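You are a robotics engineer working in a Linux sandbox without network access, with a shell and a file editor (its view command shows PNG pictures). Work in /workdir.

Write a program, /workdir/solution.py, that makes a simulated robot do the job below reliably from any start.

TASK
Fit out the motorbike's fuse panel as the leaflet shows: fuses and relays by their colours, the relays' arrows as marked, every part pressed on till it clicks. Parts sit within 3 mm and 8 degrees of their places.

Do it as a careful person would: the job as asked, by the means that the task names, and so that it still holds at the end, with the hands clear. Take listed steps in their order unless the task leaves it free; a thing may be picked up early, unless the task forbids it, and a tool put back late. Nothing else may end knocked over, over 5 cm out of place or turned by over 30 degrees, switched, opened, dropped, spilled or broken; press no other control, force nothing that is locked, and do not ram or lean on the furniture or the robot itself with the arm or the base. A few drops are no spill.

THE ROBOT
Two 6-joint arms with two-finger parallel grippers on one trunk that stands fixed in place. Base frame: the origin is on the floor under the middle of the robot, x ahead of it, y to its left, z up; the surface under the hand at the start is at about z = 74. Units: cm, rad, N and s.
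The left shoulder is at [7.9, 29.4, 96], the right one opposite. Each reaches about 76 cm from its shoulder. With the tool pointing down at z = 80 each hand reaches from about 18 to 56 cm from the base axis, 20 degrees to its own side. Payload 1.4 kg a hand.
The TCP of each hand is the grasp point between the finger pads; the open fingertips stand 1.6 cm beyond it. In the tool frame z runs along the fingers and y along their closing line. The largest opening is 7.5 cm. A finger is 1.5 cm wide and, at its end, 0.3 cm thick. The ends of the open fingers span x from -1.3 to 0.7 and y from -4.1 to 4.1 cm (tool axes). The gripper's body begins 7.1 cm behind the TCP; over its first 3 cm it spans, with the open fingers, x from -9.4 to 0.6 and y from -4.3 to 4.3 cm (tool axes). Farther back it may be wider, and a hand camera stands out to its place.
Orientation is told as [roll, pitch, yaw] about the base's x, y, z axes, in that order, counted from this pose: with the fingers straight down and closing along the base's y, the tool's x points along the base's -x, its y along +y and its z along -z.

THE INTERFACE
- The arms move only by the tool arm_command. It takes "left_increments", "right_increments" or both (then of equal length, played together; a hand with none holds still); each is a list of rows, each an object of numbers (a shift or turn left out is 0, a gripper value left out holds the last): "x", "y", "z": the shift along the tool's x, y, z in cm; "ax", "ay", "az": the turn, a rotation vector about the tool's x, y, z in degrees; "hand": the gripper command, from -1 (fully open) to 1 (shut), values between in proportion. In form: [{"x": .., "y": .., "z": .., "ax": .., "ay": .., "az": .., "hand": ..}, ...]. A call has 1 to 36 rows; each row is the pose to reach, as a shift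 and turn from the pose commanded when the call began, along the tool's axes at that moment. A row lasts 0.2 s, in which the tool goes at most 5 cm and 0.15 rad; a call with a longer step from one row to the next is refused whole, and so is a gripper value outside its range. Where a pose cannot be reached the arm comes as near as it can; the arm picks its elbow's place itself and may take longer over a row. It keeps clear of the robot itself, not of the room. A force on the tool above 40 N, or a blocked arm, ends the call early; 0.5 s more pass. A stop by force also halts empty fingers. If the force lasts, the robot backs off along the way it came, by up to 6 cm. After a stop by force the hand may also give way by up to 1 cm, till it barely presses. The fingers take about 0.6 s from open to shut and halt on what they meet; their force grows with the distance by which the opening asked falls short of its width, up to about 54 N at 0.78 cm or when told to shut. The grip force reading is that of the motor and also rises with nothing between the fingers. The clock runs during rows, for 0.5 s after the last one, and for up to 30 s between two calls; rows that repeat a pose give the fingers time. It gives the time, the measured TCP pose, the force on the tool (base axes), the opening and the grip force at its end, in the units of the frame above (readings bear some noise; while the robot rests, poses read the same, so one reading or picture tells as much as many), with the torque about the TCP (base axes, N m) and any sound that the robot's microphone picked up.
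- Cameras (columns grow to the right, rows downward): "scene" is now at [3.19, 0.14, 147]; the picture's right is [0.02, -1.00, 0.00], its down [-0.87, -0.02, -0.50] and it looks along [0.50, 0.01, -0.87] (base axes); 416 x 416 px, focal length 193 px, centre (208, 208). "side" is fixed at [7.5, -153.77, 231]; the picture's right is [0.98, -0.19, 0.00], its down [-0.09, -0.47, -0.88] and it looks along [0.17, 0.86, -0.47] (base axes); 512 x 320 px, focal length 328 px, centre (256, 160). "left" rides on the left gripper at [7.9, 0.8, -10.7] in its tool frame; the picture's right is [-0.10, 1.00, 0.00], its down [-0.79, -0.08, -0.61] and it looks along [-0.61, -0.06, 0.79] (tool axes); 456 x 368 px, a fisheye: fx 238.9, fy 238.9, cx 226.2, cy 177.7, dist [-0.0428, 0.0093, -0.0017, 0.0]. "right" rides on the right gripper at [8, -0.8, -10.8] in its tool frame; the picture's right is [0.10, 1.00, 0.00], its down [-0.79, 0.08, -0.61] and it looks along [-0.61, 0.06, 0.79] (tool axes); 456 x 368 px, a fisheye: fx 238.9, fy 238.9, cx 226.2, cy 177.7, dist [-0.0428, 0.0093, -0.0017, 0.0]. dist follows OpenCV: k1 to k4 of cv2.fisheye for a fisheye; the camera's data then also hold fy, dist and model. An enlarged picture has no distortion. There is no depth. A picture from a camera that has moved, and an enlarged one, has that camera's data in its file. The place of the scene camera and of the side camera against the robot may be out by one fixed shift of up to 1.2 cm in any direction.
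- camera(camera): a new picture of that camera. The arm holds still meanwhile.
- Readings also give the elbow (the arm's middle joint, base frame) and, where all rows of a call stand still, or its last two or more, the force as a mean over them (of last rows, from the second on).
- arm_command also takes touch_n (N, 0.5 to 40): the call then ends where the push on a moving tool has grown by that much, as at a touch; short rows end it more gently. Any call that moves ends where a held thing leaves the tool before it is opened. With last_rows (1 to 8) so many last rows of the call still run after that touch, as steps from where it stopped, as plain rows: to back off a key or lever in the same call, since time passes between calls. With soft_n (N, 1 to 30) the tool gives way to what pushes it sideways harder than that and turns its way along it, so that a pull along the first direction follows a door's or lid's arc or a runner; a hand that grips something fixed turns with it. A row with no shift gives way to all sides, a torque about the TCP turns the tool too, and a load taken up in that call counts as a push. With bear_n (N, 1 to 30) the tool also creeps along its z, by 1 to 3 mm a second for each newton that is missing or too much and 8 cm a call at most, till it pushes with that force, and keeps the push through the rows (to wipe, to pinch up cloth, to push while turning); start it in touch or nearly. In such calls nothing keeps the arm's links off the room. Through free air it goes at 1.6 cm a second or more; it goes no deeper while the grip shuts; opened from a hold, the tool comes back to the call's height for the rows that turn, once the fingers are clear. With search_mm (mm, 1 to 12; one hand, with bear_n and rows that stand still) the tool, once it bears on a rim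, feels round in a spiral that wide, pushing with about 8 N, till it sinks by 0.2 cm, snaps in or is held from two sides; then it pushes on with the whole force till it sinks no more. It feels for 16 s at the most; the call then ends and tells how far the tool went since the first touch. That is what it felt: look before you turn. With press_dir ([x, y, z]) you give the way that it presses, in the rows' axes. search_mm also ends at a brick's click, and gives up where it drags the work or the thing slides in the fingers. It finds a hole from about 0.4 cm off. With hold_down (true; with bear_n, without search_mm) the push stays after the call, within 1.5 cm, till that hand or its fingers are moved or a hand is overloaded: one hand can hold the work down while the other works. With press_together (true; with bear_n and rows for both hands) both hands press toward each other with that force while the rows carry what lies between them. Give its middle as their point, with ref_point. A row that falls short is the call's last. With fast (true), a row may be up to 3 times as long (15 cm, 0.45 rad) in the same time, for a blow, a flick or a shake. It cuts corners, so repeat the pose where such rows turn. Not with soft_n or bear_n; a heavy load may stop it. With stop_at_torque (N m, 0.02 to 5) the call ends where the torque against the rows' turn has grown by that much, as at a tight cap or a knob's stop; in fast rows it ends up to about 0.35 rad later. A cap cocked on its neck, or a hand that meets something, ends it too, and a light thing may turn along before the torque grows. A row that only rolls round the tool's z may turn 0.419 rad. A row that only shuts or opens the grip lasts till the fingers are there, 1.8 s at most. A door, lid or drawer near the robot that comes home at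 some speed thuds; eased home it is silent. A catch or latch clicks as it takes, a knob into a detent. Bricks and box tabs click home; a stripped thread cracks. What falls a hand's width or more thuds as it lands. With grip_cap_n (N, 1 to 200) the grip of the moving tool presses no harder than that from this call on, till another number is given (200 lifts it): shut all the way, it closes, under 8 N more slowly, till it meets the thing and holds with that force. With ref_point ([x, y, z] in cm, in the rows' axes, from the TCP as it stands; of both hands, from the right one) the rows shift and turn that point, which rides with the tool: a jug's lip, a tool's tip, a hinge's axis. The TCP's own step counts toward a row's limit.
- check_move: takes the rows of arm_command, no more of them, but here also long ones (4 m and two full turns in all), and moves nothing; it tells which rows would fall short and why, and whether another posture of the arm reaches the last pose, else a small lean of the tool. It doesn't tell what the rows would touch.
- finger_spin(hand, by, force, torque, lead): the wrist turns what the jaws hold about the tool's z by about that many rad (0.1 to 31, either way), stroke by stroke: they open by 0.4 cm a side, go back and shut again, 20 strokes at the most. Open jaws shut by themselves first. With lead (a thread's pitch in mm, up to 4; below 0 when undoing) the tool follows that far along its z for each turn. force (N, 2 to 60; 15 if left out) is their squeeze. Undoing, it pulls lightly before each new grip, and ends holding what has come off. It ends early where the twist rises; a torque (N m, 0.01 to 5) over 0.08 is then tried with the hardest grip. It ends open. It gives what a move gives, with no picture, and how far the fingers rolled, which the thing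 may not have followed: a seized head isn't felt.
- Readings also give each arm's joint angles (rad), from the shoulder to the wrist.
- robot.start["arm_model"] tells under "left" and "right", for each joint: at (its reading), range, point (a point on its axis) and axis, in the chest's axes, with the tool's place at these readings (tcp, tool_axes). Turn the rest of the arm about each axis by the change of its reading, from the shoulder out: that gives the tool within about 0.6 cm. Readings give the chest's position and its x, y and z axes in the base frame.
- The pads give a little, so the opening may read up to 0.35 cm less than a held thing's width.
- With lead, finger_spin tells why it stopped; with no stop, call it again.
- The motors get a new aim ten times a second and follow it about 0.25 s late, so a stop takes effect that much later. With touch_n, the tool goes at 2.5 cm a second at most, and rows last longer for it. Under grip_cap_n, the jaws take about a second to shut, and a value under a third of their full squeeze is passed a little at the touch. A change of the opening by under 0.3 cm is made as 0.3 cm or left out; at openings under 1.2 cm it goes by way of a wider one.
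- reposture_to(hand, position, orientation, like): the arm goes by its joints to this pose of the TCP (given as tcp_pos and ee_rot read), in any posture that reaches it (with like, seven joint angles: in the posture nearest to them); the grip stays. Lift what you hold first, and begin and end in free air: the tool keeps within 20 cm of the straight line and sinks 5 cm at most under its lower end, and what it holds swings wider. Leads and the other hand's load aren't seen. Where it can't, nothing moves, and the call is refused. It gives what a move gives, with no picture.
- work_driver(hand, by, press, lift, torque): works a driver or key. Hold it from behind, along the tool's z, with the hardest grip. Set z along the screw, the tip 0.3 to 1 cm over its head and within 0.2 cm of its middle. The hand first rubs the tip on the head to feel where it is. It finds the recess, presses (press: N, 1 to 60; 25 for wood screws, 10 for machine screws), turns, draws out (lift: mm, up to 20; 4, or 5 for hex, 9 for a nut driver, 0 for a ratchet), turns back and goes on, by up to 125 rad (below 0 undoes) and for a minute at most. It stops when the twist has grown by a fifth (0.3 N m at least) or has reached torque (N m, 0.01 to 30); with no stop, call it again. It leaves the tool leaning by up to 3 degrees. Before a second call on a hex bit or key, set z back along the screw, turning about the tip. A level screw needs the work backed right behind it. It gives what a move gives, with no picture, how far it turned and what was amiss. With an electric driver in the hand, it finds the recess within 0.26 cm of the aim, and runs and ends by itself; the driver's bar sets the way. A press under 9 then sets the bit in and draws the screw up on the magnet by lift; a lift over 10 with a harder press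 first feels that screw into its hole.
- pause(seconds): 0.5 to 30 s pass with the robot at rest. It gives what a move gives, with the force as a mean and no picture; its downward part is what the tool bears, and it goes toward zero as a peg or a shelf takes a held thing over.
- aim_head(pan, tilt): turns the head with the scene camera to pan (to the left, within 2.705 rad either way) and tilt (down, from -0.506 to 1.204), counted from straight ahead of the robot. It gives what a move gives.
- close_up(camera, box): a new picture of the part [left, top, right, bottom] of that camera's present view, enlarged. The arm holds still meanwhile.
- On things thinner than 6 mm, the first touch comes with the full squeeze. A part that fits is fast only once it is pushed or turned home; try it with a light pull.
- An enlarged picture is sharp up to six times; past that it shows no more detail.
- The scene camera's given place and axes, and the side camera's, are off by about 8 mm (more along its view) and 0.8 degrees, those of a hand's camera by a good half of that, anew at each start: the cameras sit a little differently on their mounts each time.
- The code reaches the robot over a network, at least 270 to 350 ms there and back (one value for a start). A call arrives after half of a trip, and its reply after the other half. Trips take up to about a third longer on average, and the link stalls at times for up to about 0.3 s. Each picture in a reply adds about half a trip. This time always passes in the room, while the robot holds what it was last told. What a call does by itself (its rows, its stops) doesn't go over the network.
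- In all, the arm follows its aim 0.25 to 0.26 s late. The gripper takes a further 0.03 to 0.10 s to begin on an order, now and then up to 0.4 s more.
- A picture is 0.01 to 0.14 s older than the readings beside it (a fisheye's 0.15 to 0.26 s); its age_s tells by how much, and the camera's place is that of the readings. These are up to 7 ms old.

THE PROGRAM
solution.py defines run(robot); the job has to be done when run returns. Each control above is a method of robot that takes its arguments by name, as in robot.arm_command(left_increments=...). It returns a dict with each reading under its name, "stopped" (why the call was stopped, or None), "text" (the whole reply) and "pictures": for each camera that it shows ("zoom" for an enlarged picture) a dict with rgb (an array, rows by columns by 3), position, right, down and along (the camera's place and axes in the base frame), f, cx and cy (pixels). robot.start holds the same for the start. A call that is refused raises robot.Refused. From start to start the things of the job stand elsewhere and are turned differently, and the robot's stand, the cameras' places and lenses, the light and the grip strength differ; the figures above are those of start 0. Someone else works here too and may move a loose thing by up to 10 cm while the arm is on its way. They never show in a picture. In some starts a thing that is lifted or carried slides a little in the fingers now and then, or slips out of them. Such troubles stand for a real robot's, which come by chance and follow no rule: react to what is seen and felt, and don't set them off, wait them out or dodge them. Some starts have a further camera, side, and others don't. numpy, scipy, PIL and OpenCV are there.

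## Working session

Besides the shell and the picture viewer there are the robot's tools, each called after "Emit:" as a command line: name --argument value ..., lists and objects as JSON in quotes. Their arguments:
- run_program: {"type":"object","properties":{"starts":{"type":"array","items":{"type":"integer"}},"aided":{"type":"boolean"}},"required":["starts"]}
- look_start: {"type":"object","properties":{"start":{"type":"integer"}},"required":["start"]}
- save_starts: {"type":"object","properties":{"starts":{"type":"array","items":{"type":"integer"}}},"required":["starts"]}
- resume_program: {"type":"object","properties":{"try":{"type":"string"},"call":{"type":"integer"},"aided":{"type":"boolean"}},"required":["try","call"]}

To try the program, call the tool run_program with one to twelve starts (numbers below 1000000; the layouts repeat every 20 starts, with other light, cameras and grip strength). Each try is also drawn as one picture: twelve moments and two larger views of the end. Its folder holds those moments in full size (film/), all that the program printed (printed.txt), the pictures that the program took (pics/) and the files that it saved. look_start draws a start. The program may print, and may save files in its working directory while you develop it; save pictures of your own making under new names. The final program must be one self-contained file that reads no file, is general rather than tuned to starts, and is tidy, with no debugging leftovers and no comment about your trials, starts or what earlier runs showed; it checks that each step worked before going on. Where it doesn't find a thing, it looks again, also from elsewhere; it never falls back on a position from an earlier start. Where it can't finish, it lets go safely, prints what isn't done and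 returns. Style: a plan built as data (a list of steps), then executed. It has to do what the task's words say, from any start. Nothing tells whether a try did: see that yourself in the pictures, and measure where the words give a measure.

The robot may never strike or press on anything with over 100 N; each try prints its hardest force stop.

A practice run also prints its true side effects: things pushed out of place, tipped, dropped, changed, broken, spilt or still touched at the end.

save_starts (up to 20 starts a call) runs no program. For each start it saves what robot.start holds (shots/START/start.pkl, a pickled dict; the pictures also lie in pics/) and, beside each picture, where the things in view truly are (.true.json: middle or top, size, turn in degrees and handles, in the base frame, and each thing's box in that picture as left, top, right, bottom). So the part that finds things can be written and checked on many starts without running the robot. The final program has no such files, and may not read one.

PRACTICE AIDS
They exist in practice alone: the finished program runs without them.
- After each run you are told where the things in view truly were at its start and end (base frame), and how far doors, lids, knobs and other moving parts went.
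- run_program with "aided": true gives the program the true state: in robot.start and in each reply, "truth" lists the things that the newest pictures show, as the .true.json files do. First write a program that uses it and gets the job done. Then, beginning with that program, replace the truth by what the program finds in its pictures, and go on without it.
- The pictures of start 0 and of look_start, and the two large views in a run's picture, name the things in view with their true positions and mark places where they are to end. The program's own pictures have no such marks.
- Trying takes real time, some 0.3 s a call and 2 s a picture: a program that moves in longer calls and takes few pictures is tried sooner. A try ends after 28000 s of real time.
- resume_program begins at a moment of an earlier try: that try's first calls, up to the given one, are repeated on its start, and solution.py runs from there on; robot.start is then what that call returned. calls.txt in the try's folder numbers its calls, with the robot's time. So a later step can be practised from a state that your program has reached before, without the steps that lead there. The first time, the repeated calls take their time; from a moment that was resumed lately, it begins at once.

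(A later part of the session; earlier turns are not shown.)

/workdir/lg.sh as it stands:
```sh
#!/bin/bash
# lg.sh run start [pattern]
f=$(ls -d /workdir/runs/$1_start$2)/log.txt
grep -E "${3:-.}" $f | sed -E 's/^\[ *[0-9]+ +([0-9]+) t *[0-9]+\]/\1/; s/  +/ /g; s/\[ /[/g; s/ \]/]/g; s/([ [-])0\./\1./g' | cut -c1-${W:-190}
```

```bash
cd /workdir && cat src/j_skills.py src/k_run.py
```

```text
# ---------------------------------------------------------------- picking, passing on and pressing home

GIVE = 0.02  # cm by which an arm bends under each newton without its readings showing it
HARDEST = 36
TRIES = 10


class Fitter(Planner):
    """Does the work, and checks each step by eye, ear or feel."""

    pops = 0

    @staticmethod
    def track(view, part, hand, radius, least):
        """Fit a held part in a view, given a belief about the hand's pose, and correct how it is held.

        The part may have slid a little between the pads. Gives its pose, or None if it scores less than the least.
        """
        placed, pads = hand.moved(right=part.belief.T), inv(part.belief.T) @ shift(0.5 * EZ)

        def trial(cm, degrees, start=None):
            doubt = part.belief.cov + spread((cm, cm / 15, cm), (0.4, degrees, 0.4), pads)
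            return *placed.moved(more=doubt).after(view, part.shape, radius, start=start), doubt

        belief, fit, doubt = trial(0.1, 2)
        if fit.score < 0.5:
            turned = placed.T @ pads @ turn(EY, np.arange(-60, 61, 5)) @ inv(pads)
            trials = [trial(0.5, 20, T) for _, T in candidates(view, part.shape, turned, 1.0, 6, 80)]
            near = [other for other in trials if norm((other[1].T @ pads - placed.T @ pads)[:3, 3]) < 2]
            best = max(near, key=lambda other: other[1].evidence, default=(belief, fit, doubt))
            log('  slid?', fit.score, best[1].score, int(fit.length), int(best[1].length))  # dbg
            if best[1].score > fit.score + 0.06:
                belief, fit, doubt = best
        log('track', part.name, fit.score, int(fit.length), deg(inv(placed.T) @ belief.T)); show('track', view, (part.shape, fit.T))  # dbg
        if fit.score < least:
            return None
        share = doubt @ inv(doubt + placed.cov)
        part.belief = Belief(part.belief.T @ twist(share @ untwist(inv(placed.T) @ belief.T)),
                             doubt - share @ (doubt + placed.cov - belief.cov) @ share.T)
        return belief.T

    def inspect(self, part):
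        """Measure with a hand's own camera how it holds a part."""
        arm = part.hand
        if not part.gripped:
            raise Trouble(f'the {part.name} has slipped out')
        view = arm.view(part.middle, part.shape.span + 1.0).seen_from(arm.pose)
        if self.track(view, part, Belief(np.eye(4), np.zeros((6, 6))), 0.4, 0.3) is None:
            raise Trouble(f'the {part.name} is not made out in the {arm.name} hand')
        if part.round:
            spun = [part.belief.moved(right=T, more=spread(0.02, (0.2, 0.2, 8))).after(view, part.shape, 0.1)
                    for T in turn(EZ, np.arange(0, 161, 20))]
            belief, fit = max(spun, key=lambda trial: trial[1].score)
            log('  spun?', spun[0][1].score, fit.score, deg(inv(part.belief.T) @ belief.T)[5])  # dbg
            part.belief = belief if fit.score > spun[0][1].score + 0.025 else part.belief
        part.read_arrow(view)

    @staticmethod
    def take(arm, part, T, width):
        """Check that the fingers have shut on a part that was at the pose T, and note it as square between them."""
        log('shut', arm.name, arm.width, width, np.array(arm.reading('contact_force')))  # dbg
        if not (0.5 * width if part.thin else width - 0.4) < arm.width < width + 0.25:
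            raise Trouble(f'the {arm.name} hand missed the {part.name}')
        held, middle = inv(arm.pose) @ T, part.shape.middle.copy()
        across = np.eye(3)[np.abs(held[1, :3]).argmax()] * np.sign(held[1, :3])
        if across[2]:
            middle[2] = part.shape.high[2] - arm.width / 2 - 0.04
        elif part.round:
            across = unit(held[1, :3] * (1, 1, 0))
        square = pose(Rotation.align_vectors([EY], [held[:3, :3] @ across])[0].as_matrix())
        middle = apply(held, middle)
        held = shift(middle * (1, 0, 1)) @ square @ shift(-middle) @ held
        part.belief = Belief(held, spread((0.12, 0.03, 0.12), (1.0, 3, 1.0), inv(held) @ shift(0.5 * EZ)))
        if part.hand:
            part.hand.held = None
        part.hand, part.width, part.clicked, arm.held = arm, arm.width, False, part

    @staticmethod
    def release(part):
        arm = part.hand
        part.belief = Belief(part.seat if part.seated else part.pose, spread(0.3, 3))
        part.hand, part.handlings, arm.held = None, 0, None
        arm.ease()
        arm.withdraw(shift(5 * EZ) @ arm.pose)

    def pick(self, part, hold):
        """Pick a part up from where it lies; for a flat one the fingertips go down till they touch what it lies on."""
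        arm, G, width, _ = hold
        self.park(self.other(arm))
        start, opening = part.pose, part.opening(G)
        room = arm.room(arm.reach(start @ G)[0], self.things(but=part)[1:], hand_balls(opening))
        arm.grip(max(opening + 2 * np.clip(room / 2, 0.15, 0.7), 1.3))
        self.go(arm, start @ G @ part.before(G, 2.5))
        for gap, radius, within in ((2.5, 0.7, 0.3), (0.6, 0.3, 0.08)):
            arm.settle(self.aim(part, start, G) @ part.before(G, gap), within)
            self.look(arm, part, radius)
        T = self.aim(part, start, G)
        part.attempts.append(T)
        arm.settle(T @ part.before(G, 0.3))
        touch = max(arm.force[2], 0) + 5
        arm.slide(T, 0.7)
        flat = part.thin and apply(T, TIP * EZ)[2] < part.bottom + 0.55
        for deeper in (0, 0.15, 0.3, 0.45, 0.6) if flat else (0, 0):
            if arm.force[2] < touch:
                arm.settle(shift(-deeper * EZ) @ T, 0.06, tries=1)
        log('settled', deg(inv(T) @ arm.pose), np.array(arm.reading('contact_force')))  # dbg
        arm.grip(0)
        self.take(arm, part, part.pose, width)
        arm.withdraw(shift(4 * EZ) @ arm.pose)
        self.inspect(part)
        part.handlings, part.attempts = 0, []

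    @staticmethod
    def aim(part, planned, G):
        """The tool's pose for a grasp that was planned when the part was believed at another pose."""
        turns = turn(EZ, np.arange(4) * 90) if part.arrow is not None else np.eye(4)[None]
        poses = part.pose @ turns
        return poses[np.argmin(degrees_between(planned, poses))] @ G

    def pass_on(self, part, hold):
        """Hand a part to the other hand, which takes it by the given hold.

        Its camera tells distance least well, so after shutting on nothing it tries further along the line of sight.
        """
        taker, H, width, _ = hold
        giver, place = part.hand, self.meeting(part, part.hold, hold)
        self.park(taker)
        self.go(giver, place @ part.hold.grasp)
        self.inspect(part)
        taker.ease(width)
        self.go(taker, self.aim(part, place, H) @ part.before(H, 3.5))
        other = Belief(giver.pose, spread(0.4, 1.2))
        for gap, radius in ((1.8, 0.8), (0.5, 0.3), (0.3, 0.2)):
            other = self.sight_hands(part, taker, other, radius)
            G = inv(part.pose) @ self.aim(part, place, H)
            if not np.isfinite(apart(part.hold, [G], [width], 0.03)):
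                raise Trouble(f'the {part.name} has slid in the {giver.name} hand')
            T = other.T @ part.belief.T @ G
            taker.settle(T @ part.before(H, gap), 0.25 * gap)
        for further in shift(np.outer((0, 0.3, 0.6), unit(apply(T, TIP * EZ) - (T @ taker.eye)[:3, 3]))):
            taker.slide(further @ T, 0.5)
            taker.settle(further @ T, 0.06, tries=2)
            log('settled', deg(inv(further @ T) @ taker.pose), np.array(taker.reading('contact_force')))  # dbg
            before = giver.pose
            taker.grip(0)
            if taker.width > 0.2:
                break
            taker.ease(width)
        self.take(taker, part, further @ other.T @ inv(before) @ part.pose, width)
        part.handlings += 1
        giver.ease()
        giver.withdraw(giver.pose @ shift(-6 * EZ))
        self.inspect(part)
        self.park(giver)

    def sight_hands(self, part, taker, other, radius):
        """Refine, by the cameras of both hands, the belief of where the giving one is for the taking one."""
        giver, fingers = part.hand, fingers_shape(taker.width)
        tips = other.moved(more=spread(0.03, 0.1)).inverse().moved(right=taker.pose)
        view = giver.view(apply(giver.pose @ tips.T, (-0.7, 0, -0.5)), 3.5 + radius, [(part.shape, part.pose)])
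        view = view.seen_from(giver.pose)
        after, fit = tips.after(view, fingers, radius)
        log('tips', fit.score, int(fit.length), deg(inv(tips.T) @ after.T)); show('tips', view, (fingers, fit.T))  # dbg
        found = fit.score > 0.45 and fit.length > 200
        other = (after if found else tips).moved(right=inv(taker.pose)).inverse()
        view = taker.view(apply(other.T @ part.belief.T, part.shape.middle), part.shape.span + radius + 0.6,
                          [(fingers_shape(giver.width), other.T)])
        seen = self.track(view, part, other, radius, 0.35 if found else 0.25)
        if seen is None and not found:
            raise Trouble(f'the hands do not see each other to pass the {part.name}')
        return other if seen is None else Belief(seen @ inv(part.belief.T), other.cov)

    def lay_down(self, part):
        """Put a held part on a free stretch of the table, stopping early if it touches down."""
        arm, T = part.hand, self.resting(part)
        self.park(self.other(arm))
        self.go(arm, shift(4 * EZ) @ T)
        touch = max(arm.force[2], 0) + 12
        for height in (1.2, 0.6, 0):
            if arm.force[2] < touch:
                arm.slide(shift(height * EZ) @ T, 0.7)
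        part.layings += 1
        self.release(part)

    def socket(self, arm, part, least=0.35):
        """A view of a part's socket, told against the panel that it shows, and where the panel seems to the arm."""
        X = part.seat[:3, 3]
        seated = [(p.shape, p.pose) for p in self.parts.values() if p.seated and p is not part]
        view = arm.view(X, 4.5 + part.shape.span, seated + self.other(arm).things() + [(part.shape, part.pose)])
        fit = best_fit(view, PANEL, np.eye(4), spread(0.3, 1, shift(X)), 0.5, spacing=9)
        if fit.score < 0.6:
            wider = best_fit(view, PANEL, np.eye(4), spread(0.5, 1.2, shift(X)), 1.2, spacing=9)
            fit = wider if wider.score > fit.score + 0.05 else fit
        log('socket', arm.name, fit.score, int(fit.length), apply(fit.T, X) - X, deg(fit.T)[3:]); show('socket', view, (PANEL, fit.T))  # dbg
        if fit.score < least:
            raise Trouble(f'the {arm.name} camera does not make out the socket')
        view = view.seen_from(fit.T)
        return view.but(screens=view.screens[:2] + seated + [(PANEL, np.eye(4))]), fit.T

    def gauge(self, part, helper):
        """Where a held part is against the panel, and whether a helping hand's camera has seen that from the side."""
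        arm, seen = part.hand, None
        view, panel = self.socket(arm, part)
        self.track(view.seen_from(inv(panel) @ arm.pose), part, Belief(np.eye(4), np.zeros((6, 6))), 0.3, 0.4)
        tool = Belief(inv(panel) @ arm.pose, spread((0.07, 0.03, 0.1), 0.4))
        if helper:
            with contextlib.suppress(Trouble):
                view = self.socket(helper, part, 0.5)[0]
                view.screens.append((fingers_shape(arm.width), tool.T))
                seen = self.track(view, part, tool, 0.3 + 0.15 * part.shape.span, 0.42)
        log('gauge', (tool.T @ part.belief.T if seen is None else seen)[:3, 3] - part.seat[:3, 3], seen is not None)  # dbg
        return (tool.T @ part.belief.T, False) if seen is None else (seen, True)

    def watch(self, part, swing):
        """Bring the free hand to where it sees a held part from so many degrees off the closing line, if it can."""
        arm = part.hand
        across = np.outer((1, -1), apply(turn(EZ, swing), unit(arm.pose[:3, 1] * (1, 1, 0)))) + 0.55 * EZ
        with contextlib.suppress(Trouble):
            return self.stand(part.seat[:3, 3] + part.entry * EZ, [self.other(arm)], across, (22, 28, 35), part, arm)

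    def line_up(self, part, seat):
        """Bring a held part to just over its socket, and give the tool's pose at which it will be home."""
        arm, sightings = part.hand, 0
        swings = [] if part.clear and not part.presses else [-35, 35, 0]
        helper = self.watch(part, swings.pop()) if swings else None
        for rounds in range(1, 6):
            T, seen = self.gauge(part, helper)
            if not np.isfinite(self.placing_as_held(part)[0]):
                raise Trouble(f'the {part.name} has slid in the {arm.name} hand')
            home, off = seat @ inv(T) @ arm.pose, norm((T - seat)[:2, 3])
            sightings += seen
            last = rounds == 5 or rounds > 1 and off < 0.25 and (sightings > 1 or not seen and not swings)
            gap, within = (0.2, 0.07) if last else (0.4, 0.1)
            arm.settle(shift((part.entry + gap) * EZ) @ home, within, part.belief.T[:3, 3])
            if last:
                return home
            if not seen and swings:
                helper = self.watch(part, swings.pop()) or helper

    def press(self, arm, home, rim):
        """Push the tool down toward a pose till there is a click, giving way to the side once in touch, and ease off.

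        The push also ends at the hardest force, or at a lesser one while the tool is still higher than the rim.
        Tells whether there was a click.
        """
        lag, clicks, pops = inv(arm.read) @ arm.command, self.link.clicks, self.link.pops
        for _ in range(30):
            T, force = arm.pose, arm.force
            left = T[2, 3] - home[2, 3] + GIVE * max(force[2], 0)
            log('  press', deg(T @ inv(home))[3:], (T - home)[:3, 3], left, force, arm.width)  # dbg
            if self.link.clicks > clicks or force[2] > (13 if left > rim else HARDEST) or left < -1.8:
                break
            aside = 0.6 * (home - T)[:2, 3] if force[2] < 5 else 0.04 * force[:2]
            down = 0.45 if 5 < force[2] < 28 and left < rim else 0.22
            try:
                arm.slide(pose(rot(0.5 * untwist(home @ inv(T))[3:]) @ T[:3, :3], T[:3, 3] + (*aside, -down)))
            except Trouble:
                lag = inv(arm.read) @ shift(0.25 * EZ) @ arm.read
                break
        for _ in range(2):
            arm.step(inv(arm.command) @ shift(GIVE * max(arm.force[2], 0) * EZ) @ arm.read @ lag, 0.5)
        log('  eased', deg(inv(home) @ arm.pose), arm.force, 'snap' * (self.link.clicks > clicks))  # dbg
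        return self.link.clicks > clicks and self.link.pops == pops

    def insert(self, part):
        """Bring a held part over its socket and press it in."""
        arm, seat = part.hand, part.seat @ self.placing_as_held(part)[1]
        self.park(self.other(arm))
        self.go(arm, shift((part.entry + 4) * EZ) @ seat @ part.hold.grasp)
        arm.slide(shift((part.entry + 1.6) * EZ) @ seat @ part.hold.grasp)
        before = part.belief.T
        self.inspect(part)
        if degrees_between(before, part.belief.T) > 10 or not part.arrow_known:
            raise Trouble(f'the {part.name} is not held as it should be')
        home = self.line_up(part, seat)
        self.park(self.other(arm))
        checkpoint(self, 'hover ' + part.name)  # dbg
        part.seated = part.clicked = self.press(arm, home, part.entry + 0.2)
        part.presses += 1
        sunk = part.entry + home[2, 3] - arm.pose[2, 3]
        if not part.clicked and (sunk < -0.3 or part.presses % 2 and (part.thin or sunk < 0.5)):
            arm.withdraw(shift(2.0 * EZ) @ arm.pose)
            raise Trouble(f'the {part.name} did not find its socket')
        self.release(part)
        self.check(arm, part)

    def check(self, arm, part, highest=np.inf):
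        """See whether a part stands in its socket. It is seated if it has also clicked and is not too high."""
        arm.grip(6)
        view, doubt = self.socket(arm, part)[0], spread((0.08, 0.08, 0.6), 3)
        fit = max((Fit(view, part.shape, part.seat, doubt, 7, shift(z * EZ) @ part.seat, 4)
                   for z in np.arange(0, part.entry + 0.3, 0.2)), key=lambda fit: fit.score)
        off = untwist(inv(part.seat) @ fit.T)
        log('check', part.name, fit.score, int(fit.length), deg(inv(part.seat) @ fit.T), part.clicked); show('check', view, (part.shape, fit.T))  # dbg
        there = fit.length < 60 or fit.score > 0.25 and norm(off[:2]) < 0.35 and norm(off[3:]) < 0.2
        part.seated = part.clicked and there and off[2] < highest
        part.entered = there and not part.seated
        part.belief = Belief(part.seat if part.seated else fit.T, spread(0.1, 1))

    def press_home(self, part):
        """Press on a part that stands in its socket, with shut fingertips."""
        turns = aimed(*(self.rng.uniform(lo, hi, 400) for lo, hi in ((-180, 180), (0, 30), (-180, 180))))
        poses = part.seat @ shift(part.shape.high[2] * EZ) @ turns @ shift(-np.array([FINGER[0, 1:3].mean(), 0, TIP]))
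        costs = np.array([self.stance(arm, poses, np.zeros(400), self.things(but=part), shift(4 * EZ) @ poses, 0.2, 0)
                          + 15 * (1 + poses[:, 2, 2]) + 2 * np.abs(poses[:, 1, 1]) for arm in self.arms])
        a, k = np.unravel_index(costs.argmin(), costs.shape)
        arm, part.entered = self.arms[a], False
        self.park(self.other(arm))
        arm.grip(0)
        self.go(arm, shift((part.entry + 3) * EZ) @ poses[k])
        home = self.socket(arm, part)[1] @ poses[k]
        arm.settle(shift((part.entry + 0.4) * EZ) @ home, 0.05, TIP * EZ)
        part.seated = part.clicked = self.press(arm, home, part.entry + 1) or part.clicked
        arm.withdraw(shift(5 * EZ) @ arm.pose)
        self.check(arm, part)
        part.entered = False

    def advance(self, part):
        """Take a part one step nearer to its seat."""
        if part.entered:
            return self.press_home(part)
        if not part.hand:
            self.locate(part)
            self.examine(part)
        holds = self.holds(part)
        if not holds and part.hand:
            self.lay_down(part)
        elif not holds:
            raise Trouble(f'the {part.name} cannot be grasped as it lies')
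        elif not part.hand:
            self.pick(part, holds[0])
        elif len(holds) > 1:
            self.pass_on(part, holds[1])
        else:
            self.insert(part)

    def recover(self):
        """After a trouble, note what has been dropped, get the hands out of tight places and look at what they hold.

        A part that is not made out in its hand is laid down, to be picked up afresh.
        """
        for arm in sorted(self.arms, key=lambda arm: arm.held is not None):
            if arm.held and not arm.held.gripped:
                arm.held.hand = arm.held.belief = arm.held = None
            if arm.room(arm.q, self.things(arm)) < 2:
                if not arm.held:
                    arm.ease()
                arm.slide(shift(3 * EZ) @ arm.pose if arm.held else arm.pose @ shift(-5 * EZ), 0.8)
            if arm.held:
                try:
                    self.inspect(arm.held)
                except Trouble:
                    self.lay_down(arm.held)

    def fit(self, name):
        """Get a part into its seat, trying again after troubles, and then put back whatever has popped out."""
        part, trouble, troubles = self.parts[name], None, 0
        for _ in range(40):
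            try:
                if trouble:
                    self.recover()
                trouble = None
                if part.seated:
                    break
                self.advance(part)
            except TROUBLES as error:
                log('TROUBLE', error, '' if isinstance(error, Trouble) else 'CRASH ' + __import__('traceback').format_exc())  # dbg
                trouble, troubles, part.handlings = error, troubles + 1, part.handlings + 1
                if troubles > TRIES:
                    raise
        else:
            raise Trouble(f'the {name} does not click')
        log('SEATED', name); checkpoint(self, name)  # dbg
        if self.link.pops > self.pops:
            self.review()

    def review(self):
        """Look at every seated part, and fit those again that have come loose."""
        self.pops = self.link.pops
        fitted = [part for part in self.parts.values() if part.seated]
        for part in fitted:
            with contextlib.suppress(Trouble):
                self.check(self.stand(part.middle, self.arms, EZ - 0.8 * EX, but=part), part, 0.3)
        for part in fitted:
            if not part.seated:
                self.fit(part.name)

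    def ready(self, side):
        self.calibrate(self.arms[side == 'right'])

    def let_go(self):
        """Lay down what is still held and take the hands away."""
        self.recover()
        for arm in self.arms:
            if arm.held:
                self.lay_down(arm.held)
        self.park(*self.arms)


# ---------------------------------------------------------------- the job

# The steps in the leaflet's order: what is done, and the skill that does it with its arguments.
PLAN = [('find the panel', Fitter.find_panel, ()),
        ('find the loose things', Fitter.survey, ()),
        ('calibrate the left arm', Fitter.ready, ('left',)),
        ('calibrate the right arm', Fitter.ready, ('right',))]
PLAN += [(f'fit the {name}', Fitter.fit, (name,))
         for name in ('blue relay', 'white relay', 'flasher can', 'ignition unit',
                      'yellow fuse', 'green fuse', 'red fuse', 'blue fuse', 'lid')]


def run(robot):
    fitter, steps = Fitter(robot), list(PLAN)
    return dev_run(fitter, steps)  # dbg
    try:
        while steps:
            _, skill, arguments = steps[0]
            skill(fitter, *arguments)
            steps.pop(0)
    except TROUBLES as trouble:
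        print(f'Stopped because {trouble}. Not done: {", ".join(step[0] for step in steps)}.')
    try:
        fitter.let_go()
    except TROUBLES as trouble:
        print(f'The hands are not clear because {trouble}.')
```

```bash
cd /workdir && cat src/e_arm.py hooks.py && W=200 ./lg.sh 047 81 | awk '$1>=660 && $1<=900' | head -120
```

```text
# ---------------------------------------------------------------- the arms

AXES = np.array([EZ, EY, EY, EY, -EX, EZ])
LINKS = np.array([(2, 0, 0), (0, 0, 26.4), (0, 0, 25.2243), (0, 0, 7.4), (0, 0, 0), (4.4, 0, 16.63)])
LIMITS = np.array([(-2, 2), (-1.54, 2.06), (0.15, 2.8), (-1.296, 1.776), (-1.536, 1.536), (-2.06, 2.06)])
MASSES = [(1, 1.2, (0, 0, 13)), (2, 1.0, (0, 0, 12.6)), (3, 0.45, (0, 0, 3.7)), (4, 0.4, (0, 0, 0)),
          (6, 0.6, (-4, 0, -9))]
LIMBS = [(1, Shape([box((0, 0, 13), (10, 10, 36), 'hidden')])), (2, Shape([box((-2, 0, 12), (12, 9, 32), 'hidden')])),
         (3, Shape([box((0, 0, 4), (8, 8, 14), 'hidden'), box((-6, 0, 7), (6.4, 6.6, 7.4), 'hidden')]))]
LIMB_BALLS = [(2, (-2, 0, z), 5.5) for z in (0, 6, 12, 18, 24)]
LIMB_BALLS += [(3, point, 4.2) for point in ((0, 0, 1), (0, 0, 6), (-6, 0, 7.3))]
OPENING = 7.5
PLAY = 0.4  # cm by which each finger opens to let a part go or to pass over it
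DOWN = pose(np.diag([-1, 1, -1]))


def frames(q):
    """The frames of the six joints and of the tool, in the shoulder's frame."""
    T, out = np.eye(4), []
    for i in range(6):
        out.append(T @ pose(rot(q[..., i, None] * AXES[i])))
        T = out[-1] @ shift(LINKS[i])
    return np.stack(out + [T], -3)


def joints(T):
    """The joint angles for a pose of the tool in the shoulder's frame. The elbow's is 0 beyond reach."""
    wrist = apply(T, -LINKS[5])
    swing = np.arctan2(wrist[..., 1], wrist[..., 0])
    R = rot(-swing[..., None] * EZ) @ T[..., :3, :3]
    pitch = np.arctan2(R[..., 0, 2], R[..., 2, 2]) % (2 * np.pi)
    x, y = (np.cos(pitch) * R[..., 0, k] - np.sin(pitch) * R[..., 2, k] for k in (0, 1))
    upper, lower, short = LINKS[1:4, 2]
    out, up = norm(wrist[..., :2], axis=-1) - LINKS[0, 0] - short * np.sin(pitch), wrist[..., 2] - short * np.cos(pitch)
    elbow = np.arccos(np.clip((out ** 2 + up ** 2 - upper ** 2 - lower ** 2) / (2 * upper * lower), -1, 1))
    lift = np.arctan2(out, up) - np.arctan2(lower * np.sin(elbow), upper + lower * np.cos(elbow))
    return np.stack([swing, lift, elbow, pitch - lift - elbow, np.arcsin(np.clip(R[..., 1, 2], -1, 1)),
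                     np.arctan2(-y, x)], -1)


def leeway(q):
    return np.minimum(q - LIMITS[:, 0], LIMITS[:, 1] - q).min(-1)


def torques(F, link, point, force):
    """What a force (N) at a point on one of the frames does to each joint (N m)."""
    axes = (F[..., :6, :3, :3] @ AXES[..., None])[..., 0]
    lever = apply(F[..., link, :, :], point)[..., None, :] - F[..., :6, :3, 3]
    return (np.cross(lever, force) * axes).sum(-1) * (np.arange(6) <= link) / 100


def loads(q):
    F = frames(q)
    return sum(torques(F, link, point, -9.8 * mass * EZ) for link, mass, point in MASSES)


def aimed(yaw=0, lean=0, toward=0):
    """Fingers down and turned by yaw, then leaning so that they point toward a compass direction (degrees)."""
    yaw, lean, toward = np.broadcast_arrays(yaw, lean, toward)
    return turn(EZ, toward) @ turn(-EY, lean) @ turn(EZ, yaw - toward) @ DOWN


def camera_pose(picture):
    axes = np.array([picture[k] for k in ('right', 'down', 'along')]).T
    return pose(Rotation.from_matrix(axes).as_matrix(), picture['position'])


class Link:
    """The robot's controls, its newest readings and the sounds that it has heard."""

    def __init__(self, robot):
        self.robot, self.readings, self.heard = robot, robot.start, ''
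        self.sizes = {name: np.array(p['rgb'].shape[1::-1]) for name, p in robot.start['pictures'].items()}

    def call(self, control, **arguments):
        try:
            reply = getattr(self.robot, control)(**arguments)
        except self.robot.Refused as refusal:
            raise Trouble(f'{control} was refused: {refusal}') from None
        if 'left_tcp_pos' in reply:
            self.readings = reply
        self.heard += ''.join(line for line in reply['text'].splitlines() if line.startswith('heard'))
        return reply

    @property
    def clicks(self):
        return self.heard.count('snap') + self.heard.count('click')

    @property
    def pops(self):
        return self.heard.count('pop')

    def close_up(self, camera, centre, half):
        size = self.sizes[camera]
        half = min(half, size.min() / 2)
        centre = np.clip(centre, half, size - half)
        corners = [int(round(v)) for v in (*(centre - half), *(centre + half))]
        return self.call('close_up', camera=camera, box=corners)['pictures']['zoom']


class Arm:
    """An arm whose readings are turned into true poses by errors that it learns from its sightings of the panel.

    The errors are a shift and turn of the shoulder, an offset and a sag for each joint, and a shift and turn of
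    the tool. The tool's frame is that of the fingers as its camera sees them.
    """

    DOUBT = np.r_[[2.0] * 3, [0.06] * 3, [0.025] * 6, [0.008] * 6, [0.6] * 3, [0.02] * 3]

    def __init__(self, link, name):
        self.link, self.name, self.side = link, name, 1 if name == 'left' else -1
        self.shoulder = shift(np.add(link.readings['chest position'], (6, 30 * self.side, 0)))
        self.lens = link.readings['pictures'][name]
        self.mount = self.eye = inv(self.shoulder @ self.read) @ camera_pose(self.lens)
        self.base, self.errors, self.sightings = self.shoulder, np.zeros(24), []
        self.gains, self.held, self.command, self.trail = 1.0, None, self.read, []

    def reading(self, what):
        return self.link.readings[f'{self.name}_{what}']

    @property
    def read(self):
        R = Rotation.from_euler('xyz', self.reading('ee_rot')).as_matrix()
        return inv(self.shoulder) @ pose(R, self.reading('tcp_pos')) @ DOWN

    @property
    def q(self):
        return joints(self.read)

    @property
    def width(self):
        return self.reading('gripper_width')

    @property
    def force(self):
        return self.base[:3, :3] @ self.reading('contact_force')

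    @property
    def pose(self):
        return self.frames(self.q)[6]

    def frames(self, q, errors=None):
        e = self.errors if errors is None else errors
        F = self.base @ twist(e[:6]) @ frames(q + e[6:12] + e[12:18] * loads(q))
        F[..., 6, :, :] = F[..., 6, :, :] @ twist(e[18:])
        return F

    def reach(self, T):
        """The readings of the joints at true poses of the tool, and how far they keep from their limits."""
        e = self.errors
        true = joints(inv(self.base @ twist(e[:6])) @ T @ inv(twist(e[18:])))
        q = true - e[6:12] - e[12:18] * loads(true)
        return q, np.minimum(leeway(q), true[..., 2] - LIMITS[2, 0])

    def learn(self, view, fit):
        """Take in a fit of the panel and work out the errors anew."""
        seen = inv(view.camera) @ fit.T
        cov = inv(fit.info) + spread(0.05, 0.15, inv(seen) @ inv(self.eye))
        self.sightings.append((self.q, self.eye @ seen, np.linalg.cholesky(inv(cov)).T))
        q, seen, weight = (np.array(column) for column in zip(*self.sightings))

        def misfit(e):
            off = untwist(self.frames(q, e)[:, 6] @ seen)
            return np.r_[(weight @ off[..., None]).ravel(), e / self.DOUBT]

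        self.errors = least_squares(misfit, self.errors, x_scale=self.DOUBT, loss='soft_l1', f_scale=3, max_nfev=12).x

    def things(self, q=None):
        """The arm's solids, as they may hide other things or stand in their way."""
        F = self.frames(self.q if q is None else q)
        return [(fingers_shape(self.width), F[6]), (WRIST, F[6])] + [(shape, F[k]) for k, shape in LIMBS]

    def room(self, q, things, balls=None):
        """The gap between the arm and the things; the gripper counts as it is now unless its balls are given."""
        if balls is None:
            load = apply(self.held.belief.T, self.held.corners) if self.held else np.zeros((0, 3))
            balls = np.vstack([hand_balls(self.width), level(load, 0)])
        F = self.frames(q)
        limbs = np.stack([apply(F[..., k, :, :], point) for k, point, _ in LIMB_BALLS], -2)
        points = np.concatenate([apply(F[..., 6, :, :], balls[:, :3]), limbs], -2)
        return clearance(points, np.r_[balls[:, 3], [r for *_, r in LIMB_BALLS]], things)

    def play(self, steps):
        """Send steps, each a pose in the frame of the tool as commanded."""
        values = untwist(np.array(steps)) * np.repeat([1, 180 / np.pi], 3)
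        rows = [dict(zip(('x', 'y', 'z', 'ax', 'ay', 'az'), row)) for row in values.tolist()]
        self.command = self.command @ steps[-1]
        stopped = self.link.call('arm_command', **{self.name + '_increments': rows})['stopped']
        if stopped:
            self.command = self.read
            raise Trouble(f'the {self.name} arm was stopped: {stopped}')

    def follow(self, path, pace=3.5):
        """Go through a list of joint angles, starting and ending gently."""
        self.trail = path[-2::-1] + self.trail[:8]
        fine = np.vstack([np.linspace(a, b, 30) for a, b in zip(path, path[1:])])
        T = frames(fine)[:, 6]
        d = untwist(inv(T[:-1]) @ T[1:])
        rows = np.r_[0, np.cumsum(np.maximum(norm(d[:, :3], axis=1) / pace, norm(d[:, 3:], axis=1) / 0.125) + 1e-9)]
        speed = np.minimum(np.minimum(np.arange(1, int(rows[-1]) + 5), np.arange(int(rows[-1]) + 4, 0, -1)) / 3, 1)
        at = np.r_[0, np.cumsum(speed)] / speed.sum() * rows[-1]
        T = frames(np.array([np.interp(at, rows, column) for column in fine.T]).T)[:, 6]
        for i in range(0, len(T) - 1, 36):
            self.play(inv(T[i]) @ T[i + 1:i + 37])

    def route(self, q, things):
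        """A list of joint angles that leads to q clear of the things, if need be back the way that the arm came."""
        ends = np.array([self.q, q])
        need = min(2.0, *(self.room(ends, things) - 0.15)) - 0.05
        lifted, margin = self.reach(shift(7 * EZ) @ self.frames(ends)[:, 6])
        a, b = np.where(margin[:, None] > 0, lifted, ends - (0, 0.15, 0, 0, 0, 0))
        noise = np.random.default_rng(0).normal(size=(80, 6)) * np.linspace(0.1, 0.7, 80)[:, None]
        middles = [m for m in (a + b) / 2 + noise - (0, 0.15, 0, 0, 0, 0) if leeway(m) > 0.05]
        vias = [[], [a], [b], [a, b]] + [via for m in middles for via in ([m], [a, m, b])]
        vias += [self.trail[:k + 1] + more for k in range(len(self.trail)) for more in ([], [b])]
        tried = []
        for via in vias:
            path = [ends[0], *via, q]
            fine = np.vstack([np.linspace(s, t, 3 + int(np.abs(s - t).max() / 0.04)) for s, t in zip(path, path[1:])])
            tried.append((self.room(fine, things).min(), path))
            if tried[-1][0] > need:
                break
        room, path = max(tried, key=lambda trial: trial[0])
        if room < min(need, 0.7):
            raise Trouble(f'the {self.name} arm finds no clear way')
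        return path

    def step(self, T, pace=1.5):
        """Move the command straight by a step in the tool's frame."""
        x = untwist(T)
        n = min(int(max(norm(x[:3]) / pace, norm(x[3:]) / 0.08)) + 1, 35)
        self.play(twist(x * np.minimum(np.arange(1, n + 2) / n, 1)[:, None]))

    def slide(self, T, pace=1.5):
        """Move the tool straight to a true pose."""
        self.step(inv(frames(self.reach(self.pose)[0])[6]) @ frames(self.reach(T)[0])[6], pace)

    def withdraw(self, T):
        """Move the tool straight away to a true pose and check that it has come most of the way."""
        way = norm((T - self.pose)[:3, 3])
        self.slide(T, 0.8)
        if norm((T - self.pose)[:3, 3]) > 0.5 * way:
            raise Trouble(f'the {self.name} hand does not get away')

    def settle(self, T, within=0.08, about=(0, 0, 0), tries=5):
        """Correct the tool's pose until a point of the tool is where it should be."""
        for _ in range(tries):
            off = norm(apply(self.pose, about) - apply(T, about))
            if off < within and degrees_between(self.pose, T) < 0.5 + 4 * within:
                break
            self.slide(self.pose @ twist((1 if off > 0.3 else 0.7) * untwist(inv(self.pose) @ T)))

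    def grip(self, width):
        row = {'hand': float(np.clip(1 - 2 * width / OPENING, -1, 1))}
        self.link.call('arm_command', **{self.name + '_increments': [row]})

    def ease(self, width=None):
        """Open the fingers a little beyond a width, or beyond what they hold."""
        self.grip(max((width or self.width) + 2 * PLAY, 1.3))

    def view(self, X, half, things=()):
        """A close-up of what lies within half (cm) of a point."""
        x = apply(inv(self.pose @ self.eye), X)
        angle = np.arctan2(norm(x[:2]), x[2])
        radius = self.lens['f'] * angle * np.polyval([*self.lens['dist'][::-1], 1], angle ** 2)
        centre = np.array([self.lens['cx'], self.lens['cy']]) + radius * unit(x[:2])
        picture = self.link.close_up(self.name, centre, max(self.lens['f'] * np.arctan(half / norm(x)), 30))
        view = View(picture, self.pose @ self.eye, self.gains)
        view.screens = self.things()[:2] + list(things)
        return view

    def standpoints(self, X, distance, turns, above=0.3):
        """Poses of the tool, turned as given, from which its camera sees a point above the fingers."""
        sight = apply(self.eye, distance * unit((0, -above, 1)))
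        return shift(X) @ turns @ shift(-sight)


# ======== dev hooks
import pickle, time, os, sys
np.set_printoptions(precision=2, suppress=True, linewidth=170)
VERBOSE=False; _T0=time.time(); _N=[0]; _LINK=[None]
def deg(T): return untwist(T)*[1,1,1,57.3,57.3,57.3]
def log(*a):
    L=_LINK[0]
    a=[round(float(x),2) if isinstance(x,(float,np.floating)) else x for x in a]
    print('[%4.0f %3d t%4.0f]'%(time.time()-_T0,getattr(L,'n',0),L.readings.get('t',0) if L else 0),*a,flush=True,file=sys.stdout if os.getcwd()=='/workdir' else open('log.txt','a'))
def draw(v,things,scale=1.0,gamma=0.7,spacing=5):
    im=(255*(np.clip(v.rgb[...,::-1],0,255)/255.)**gamma).astype(np.uint8); im=cv2.resize(im,None,fx=scale,fy=scale,interpolation=cv2.INTER_CUBIC)
    for sh,TT in things:
        o=Outline(v,sh,TT,spacing)
        if len(o.u)<1: continue
        o.measure(5); s=o.match(np.zeros(len(o.u)),1.5)[2]
        for u,k in zip(o.u,s): cv2.circle(im,tuple(int(round(((a+.5)*scale-.5)*8)) for a in u),7,(0,255,0) if k>.35 else (255,0,255),-1,cv2.LINE_AA,3)
    return im
def show(tag,v,*things,**more):
    _N[0]+=1; name='d%03d_%s'%(_N[0],tag.replace(' ','_'))
    if _LINK[0] is None or os.getcwd()=='/workdir': return
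    im=draw(v,things); cv2.putText(im,name,(2,12),0,0.45,(0,255,255),1); cv2.imwrite(name+'.jpg',im)
    pk=lambda L:[(s.solids,T) for s,T in L]
    pickle.dump(dict(rgb=np.clip(v.rgb+.5,0,255).astype(np.uint8),f=v.f,c=v.c,camera=v.camera,screens=pk(v.screens),things=pk(things),**more),open(name+'.pkl','wb'))
def unshow(f):
    d=pickle.load(open(f,'rb')); v=View.__new__(View); up=lambda L:[(Shape(s),T) for s,T in L]
    v.rgb=d['rgb'].astype(np.float32); v.f=d['f']; v.c=d['c']; v.camera=d['camera']; v.screens=up(d['screens']); v.size=np.array(v.rgb.shape[1::-1]); v.d=d
    return v,up(d['things'])
_init,_call=Link.__init__,Link.call
def _i(self,robot): _init(self,robot); _LINK[0]=self; self.n=0
def _c(self,control,**k):
    self.n+=1; r=_call(self,control,**k)
    if r.get('stopped'): log('STOPPED',r['stopped'])
    extra=[l for l in r['text'].split('\n') if not re.match(r'(t:|left_|right_|chest|head pan|stops so far|stopped in|(left|right) joints allow|$)',l)]
    if extra and control!='close_up': log('TEXT',control,' | '.join(extra)[:400])
    return r
import re
Link.__init__,Link.call=_i,_c

def _pack(o):
    import io
    class P(pickle.Pickler):
        def persistent_id(s,x):
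            if _LINK[0] is not None and x is _LINK[0].robot: return 'robot'
            if x is PANEL: return 'PANEL'
            if isinstance(x,type) and x.__name__ in('Shape','Arm','Link','Bench','Part','Belief','View','Planner','Surveyor','Grasps','Fitter') : return x.__name__
    f=io.BytesIO(); P(f).dump(o); return f.getvalue()
def checkpoint(o,tag):
    if os.getcwd()=='/workdir': return
    open('ck_%03d_%s.pkl'%(_LINK[0].n,tag.replace(' ','_')),'wb').write(_pack(o)); log('checkpoint',tag)
def restore(path,robot=None):
    class U(pickle.Unpickler):
        def persistent_load(s,x): return robot if x=='robot' else globals()[x]
    o=U(open(path,'rb')).load(); _LINK[0]=o.link
    if not hasattr(o.link,'sizes'): o.link.sizes=dict(scene=np.array([416,416]),left=np.array([456,368]),right=np.array([456,368]))
    return o
def true_parts(b,s):
    sys.path.insert(0,'/workdir'); from truth import truth
    T=truth(s%20); P=np.array([*np.array(T['fuse stand']['centre'][:2])+(14.3,-11.6),74])
    return {k:dict(t,at=np.array(t['centre'])-P) for k,t in T.items()}
def start_number(): return int(re.search(r'start(\d+)',os.getcwd()).group(1))

def dev_run(b,steps):
    import traceback
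    if 'STEPS' in globals(): b,steps=STEPS(b,steps)
    for what,skill,args in steps:
        log('=====',what)
        try: skill(b,*args)
        except Trouble as t:
            log('FAILED',what,t); print('FAILED',what,t)
            if skill is not Fitter.fit: return
            try: b.let_go()
            except Trouble as t: log('FAILED let go',t); return
        except Exception: log('CRASH',traceback.format_exc()); print('CRASH',what); return
        if what=='calibrate the right arm': checkpoint(b,'cal')
    b.let_go(); log('END')
def resumed(robot,path):
    b=restore(path,robot); b.link.readings=robot.pause(seconds=0.5); return b
660 press [-.03 .1 .05] [-.01 -.04 .15] .48 [1.57 -.52 16.19] .41
661 TEXT arm_command heard: snap
661 press [-.04 .39 .05] [.01 -.07 -.17] .18 [2.89 .66 17.89] .41
663 eased [.04 -.12 -.06 -.16 .33 .13] [2.39 -1.22 .19] snap
667 socket left .66 3622 [-.15 -.03 -.06] [.36 -.1 -.04]
667 check green fuse .8 283 [-.05 -.01 .15 -.06 -.67 .08] True
667 SEATED green fuse
667 checkpoint green fuse
667 ===== fit the red fuse
670 leaflet 84.97 [19.05 . . . . 2.9] 2.0
673 identify red fuse .9 [-.99 .14 .]
674 stand fuse stand .71 [-.04 .06 .06 -.05 -.01 .18]
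677 identify red fuse .79 [-.99 .15 .]
677 confirm red fuse [.83 .51 .83 .52] [-19.85 12.99 .63] [-.99 .15 .01]
677 chain red fuse inf [] []
677 chain red fuse inf [] []
677 awkward left .09 .44 [3. -97.21 .86 .04 -.17 .06] 7.57
677 awkward right 10.28 .07 [3. -97.97 1.04 .44 -17.54 10.55] 18.25
680 look red fuse .77 867 .99 [-19.93 13.06 .47] [.06 .16 .09 -.13 -.17 -.58]
683 look red fuse .02 1004 .29 [-19.92 13.12 .47] [.06 . -. . -.03 -.02]
683 TROUBLE the red fuse is not where it was seen 
688 leaflet 84.93 [19.05 . . . . 2.9] 2.0
688 spot red fuse .43 [-19.64 13.17 .28]
691 identify red fuse .9 [-.99 .15 .01]
692 stand fuse stand .74 [-.03 -.04 .02 -.03 -.01 -.26]
695 identify red fuse .85 [-.99 .14 -.01]
695 confirm red fuse [.86 .54 .86 .53] [-19.84 12.98 .52] [-.99 .15 .]
695 chain red fuse inf [] []
695 chain red fuse inf [] []
695 awkward left .19 .4 [3. -97.67 .9 .16 -.21 .15] 7.89
695 awkward right 9.17 .08 [3. -98.57 .85 .07 -15.85 8.84] 18.81
698 look red fuse .78 874 .99 [-19.94 13.07 .41] [.08 .1 .11 -.15 -.14 .45]
700 look red fuse .02 1012 .29 [-19.94 12.92 .44] [-.15 -.03 -.02 -.01 .15 -.06]
700 TROUBLE the red fuse is not where it was seen 
705 leaflet 84.91 [19.05 . . . . 2.9] 2.0
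705 spot red fuse .26 [-19.64 13.17 .28]
708 identify red fuse .9 [-.99 .15 .]
709 stand fuse stand .8 [-.05 .01 .03 -.02 -.01 .05]
712 identify red fuse .76 [-.99 .14 .03]
712 confirm red fuse [.83 .57 .82 .57] [-19.87 12.97 .63] [-.99 .14 .03]
712 chain red fuse inf [] []
712 chain red fuse inf [] []
712 awkward left .1 .41 [3. -96.16 .91 .04 -.58 .13] 7.74
712 awkward right 22.98 -.85 [3. -92.31 1.21 .04 -.43 .06] 4.01
715 look red fuse .77 880 .99 [-19.97 13.08 .47] [.09 .16 .11 -.9 .06 -.79]
717 look red fuse .02 1008 .29 [-19.9 13.07 .55] [-. -.08 -.07 -.03 .01 -.]
717 TROUBLE the red fuse is not where it was seen 
722 leaflet 84.94 [19.05 . . . . 2.9] 2.0
722 spot red fuse .15 [-19.64 13.17 .28]
725 identify red fuse .89 [-.99 .15 .01]
726 stand fuse stand .77 [.02 .16 . -.01 -.01 -.08]
729 identify red fuse .8 [-.99 .15 -.]
729 confirm red fuse [.85 .58 .85 .55] [-19.85 13.09 .54] [-.99 .15 .]
729 chain red fuse inf [] []
729 chain red fuse inf [] []
729 awkward left .23 .4 [3. -97.02 .86 .14 -.39 .47] 7.32
729 awkward right 22.98 -.85 [3. -94.63 1.29 .1 .03 .01] 5.06
732 look red fuse .76 877 .99 [-19.95 13.05 .42] [-.05 .12 .09 -.16 -.14 -.65]
734 look red fuse .02 1021 .29 [-19.92 12.95 .42] [-.1 . -.04 -.01 .05 -.04]
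734 TROUBLE the red fuse is not where it was seen 
739 leaflet 84.97 [19.05 . . . . 2.9] 2.0
739 spot red fuse .12 None
739 spot red fuse .12 None
742 spot red fuse .15 None
745 spot red fuse .15 None
748 spot red fuse .15 None
751 spot red fuse .15 None
754 spot red fuse .15 None
757 spot red fuse .15 None
757 TROUBLE the red fuse is nowhere to be seen 
760 leaflet 84.94 [19.05 . . . . 2.9] 2.0
760 spot red fuse .12 None
760 spot red fuse .12 None
763 spot red fuse .15 None
767 spot red fuse .15 None
771 spot red fuse .15 None
774 spot red fuse .15 None
777 spot red fuse .15 None
780 spot red fuse .15 None
780 TROUBLE the red fuse is nowhere to be seen 
783 leaflet 84.94 [19.05 . . . . 2.9] 2.0
783 spot red fuse .12 None
783 spot red fuse .12 None
786 spot red fuse .15 None
789 spot red fuse .15 None
792 spot red fuse .15 None
795 spot red fuse .15 None
798 spot red fuse .15 None
801 spot red fuse .15 None
801 TROUBLE the red fuse is nowhere to be seen 
804 leaflet 84.85 [19.05 . . . . 2.9] 2.0
804 spot red fuse .12 None
804 spot red fuse .12 None
807 spot red fuse .15 None
810 spot red fuse .15 None
813 spot red fuse .15 None
816 spot red fuse .15 None
819 spot red fuse .15 None
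822 spot red fuse .15 None
822 TROUBLE the red fuse is nowhere to be seen 
825 leaflet 84.99 [19.05 . . . . 2.9] 2.0
825 spot red fuse .12 None
825 spot red fuse .12 None
828 spot red fuse .15 None
831 spot red fuse .15 None
834 spot red fuse .15 None
837 spot red fuse .15 None
840 spot red fuse .15 None
843 spot red fuse .15 None
843 TROUBLE the red fuse is nowhere to be seen 
846 leaflet 84.87 [19.05 . . . . 2.9] 2.0
846 spot red fuse .12 None
846 spot red fuse .12 None
849 spot red fuse .15 None
852 spot red fuse .15 None
855 spot red fuse .15 None
858 spot red fuse .15 None
861 spot red fuse .15 None
864 spot red fuse .15 None
864 TROUBLE the red fuse is nowhere to be seen 
```

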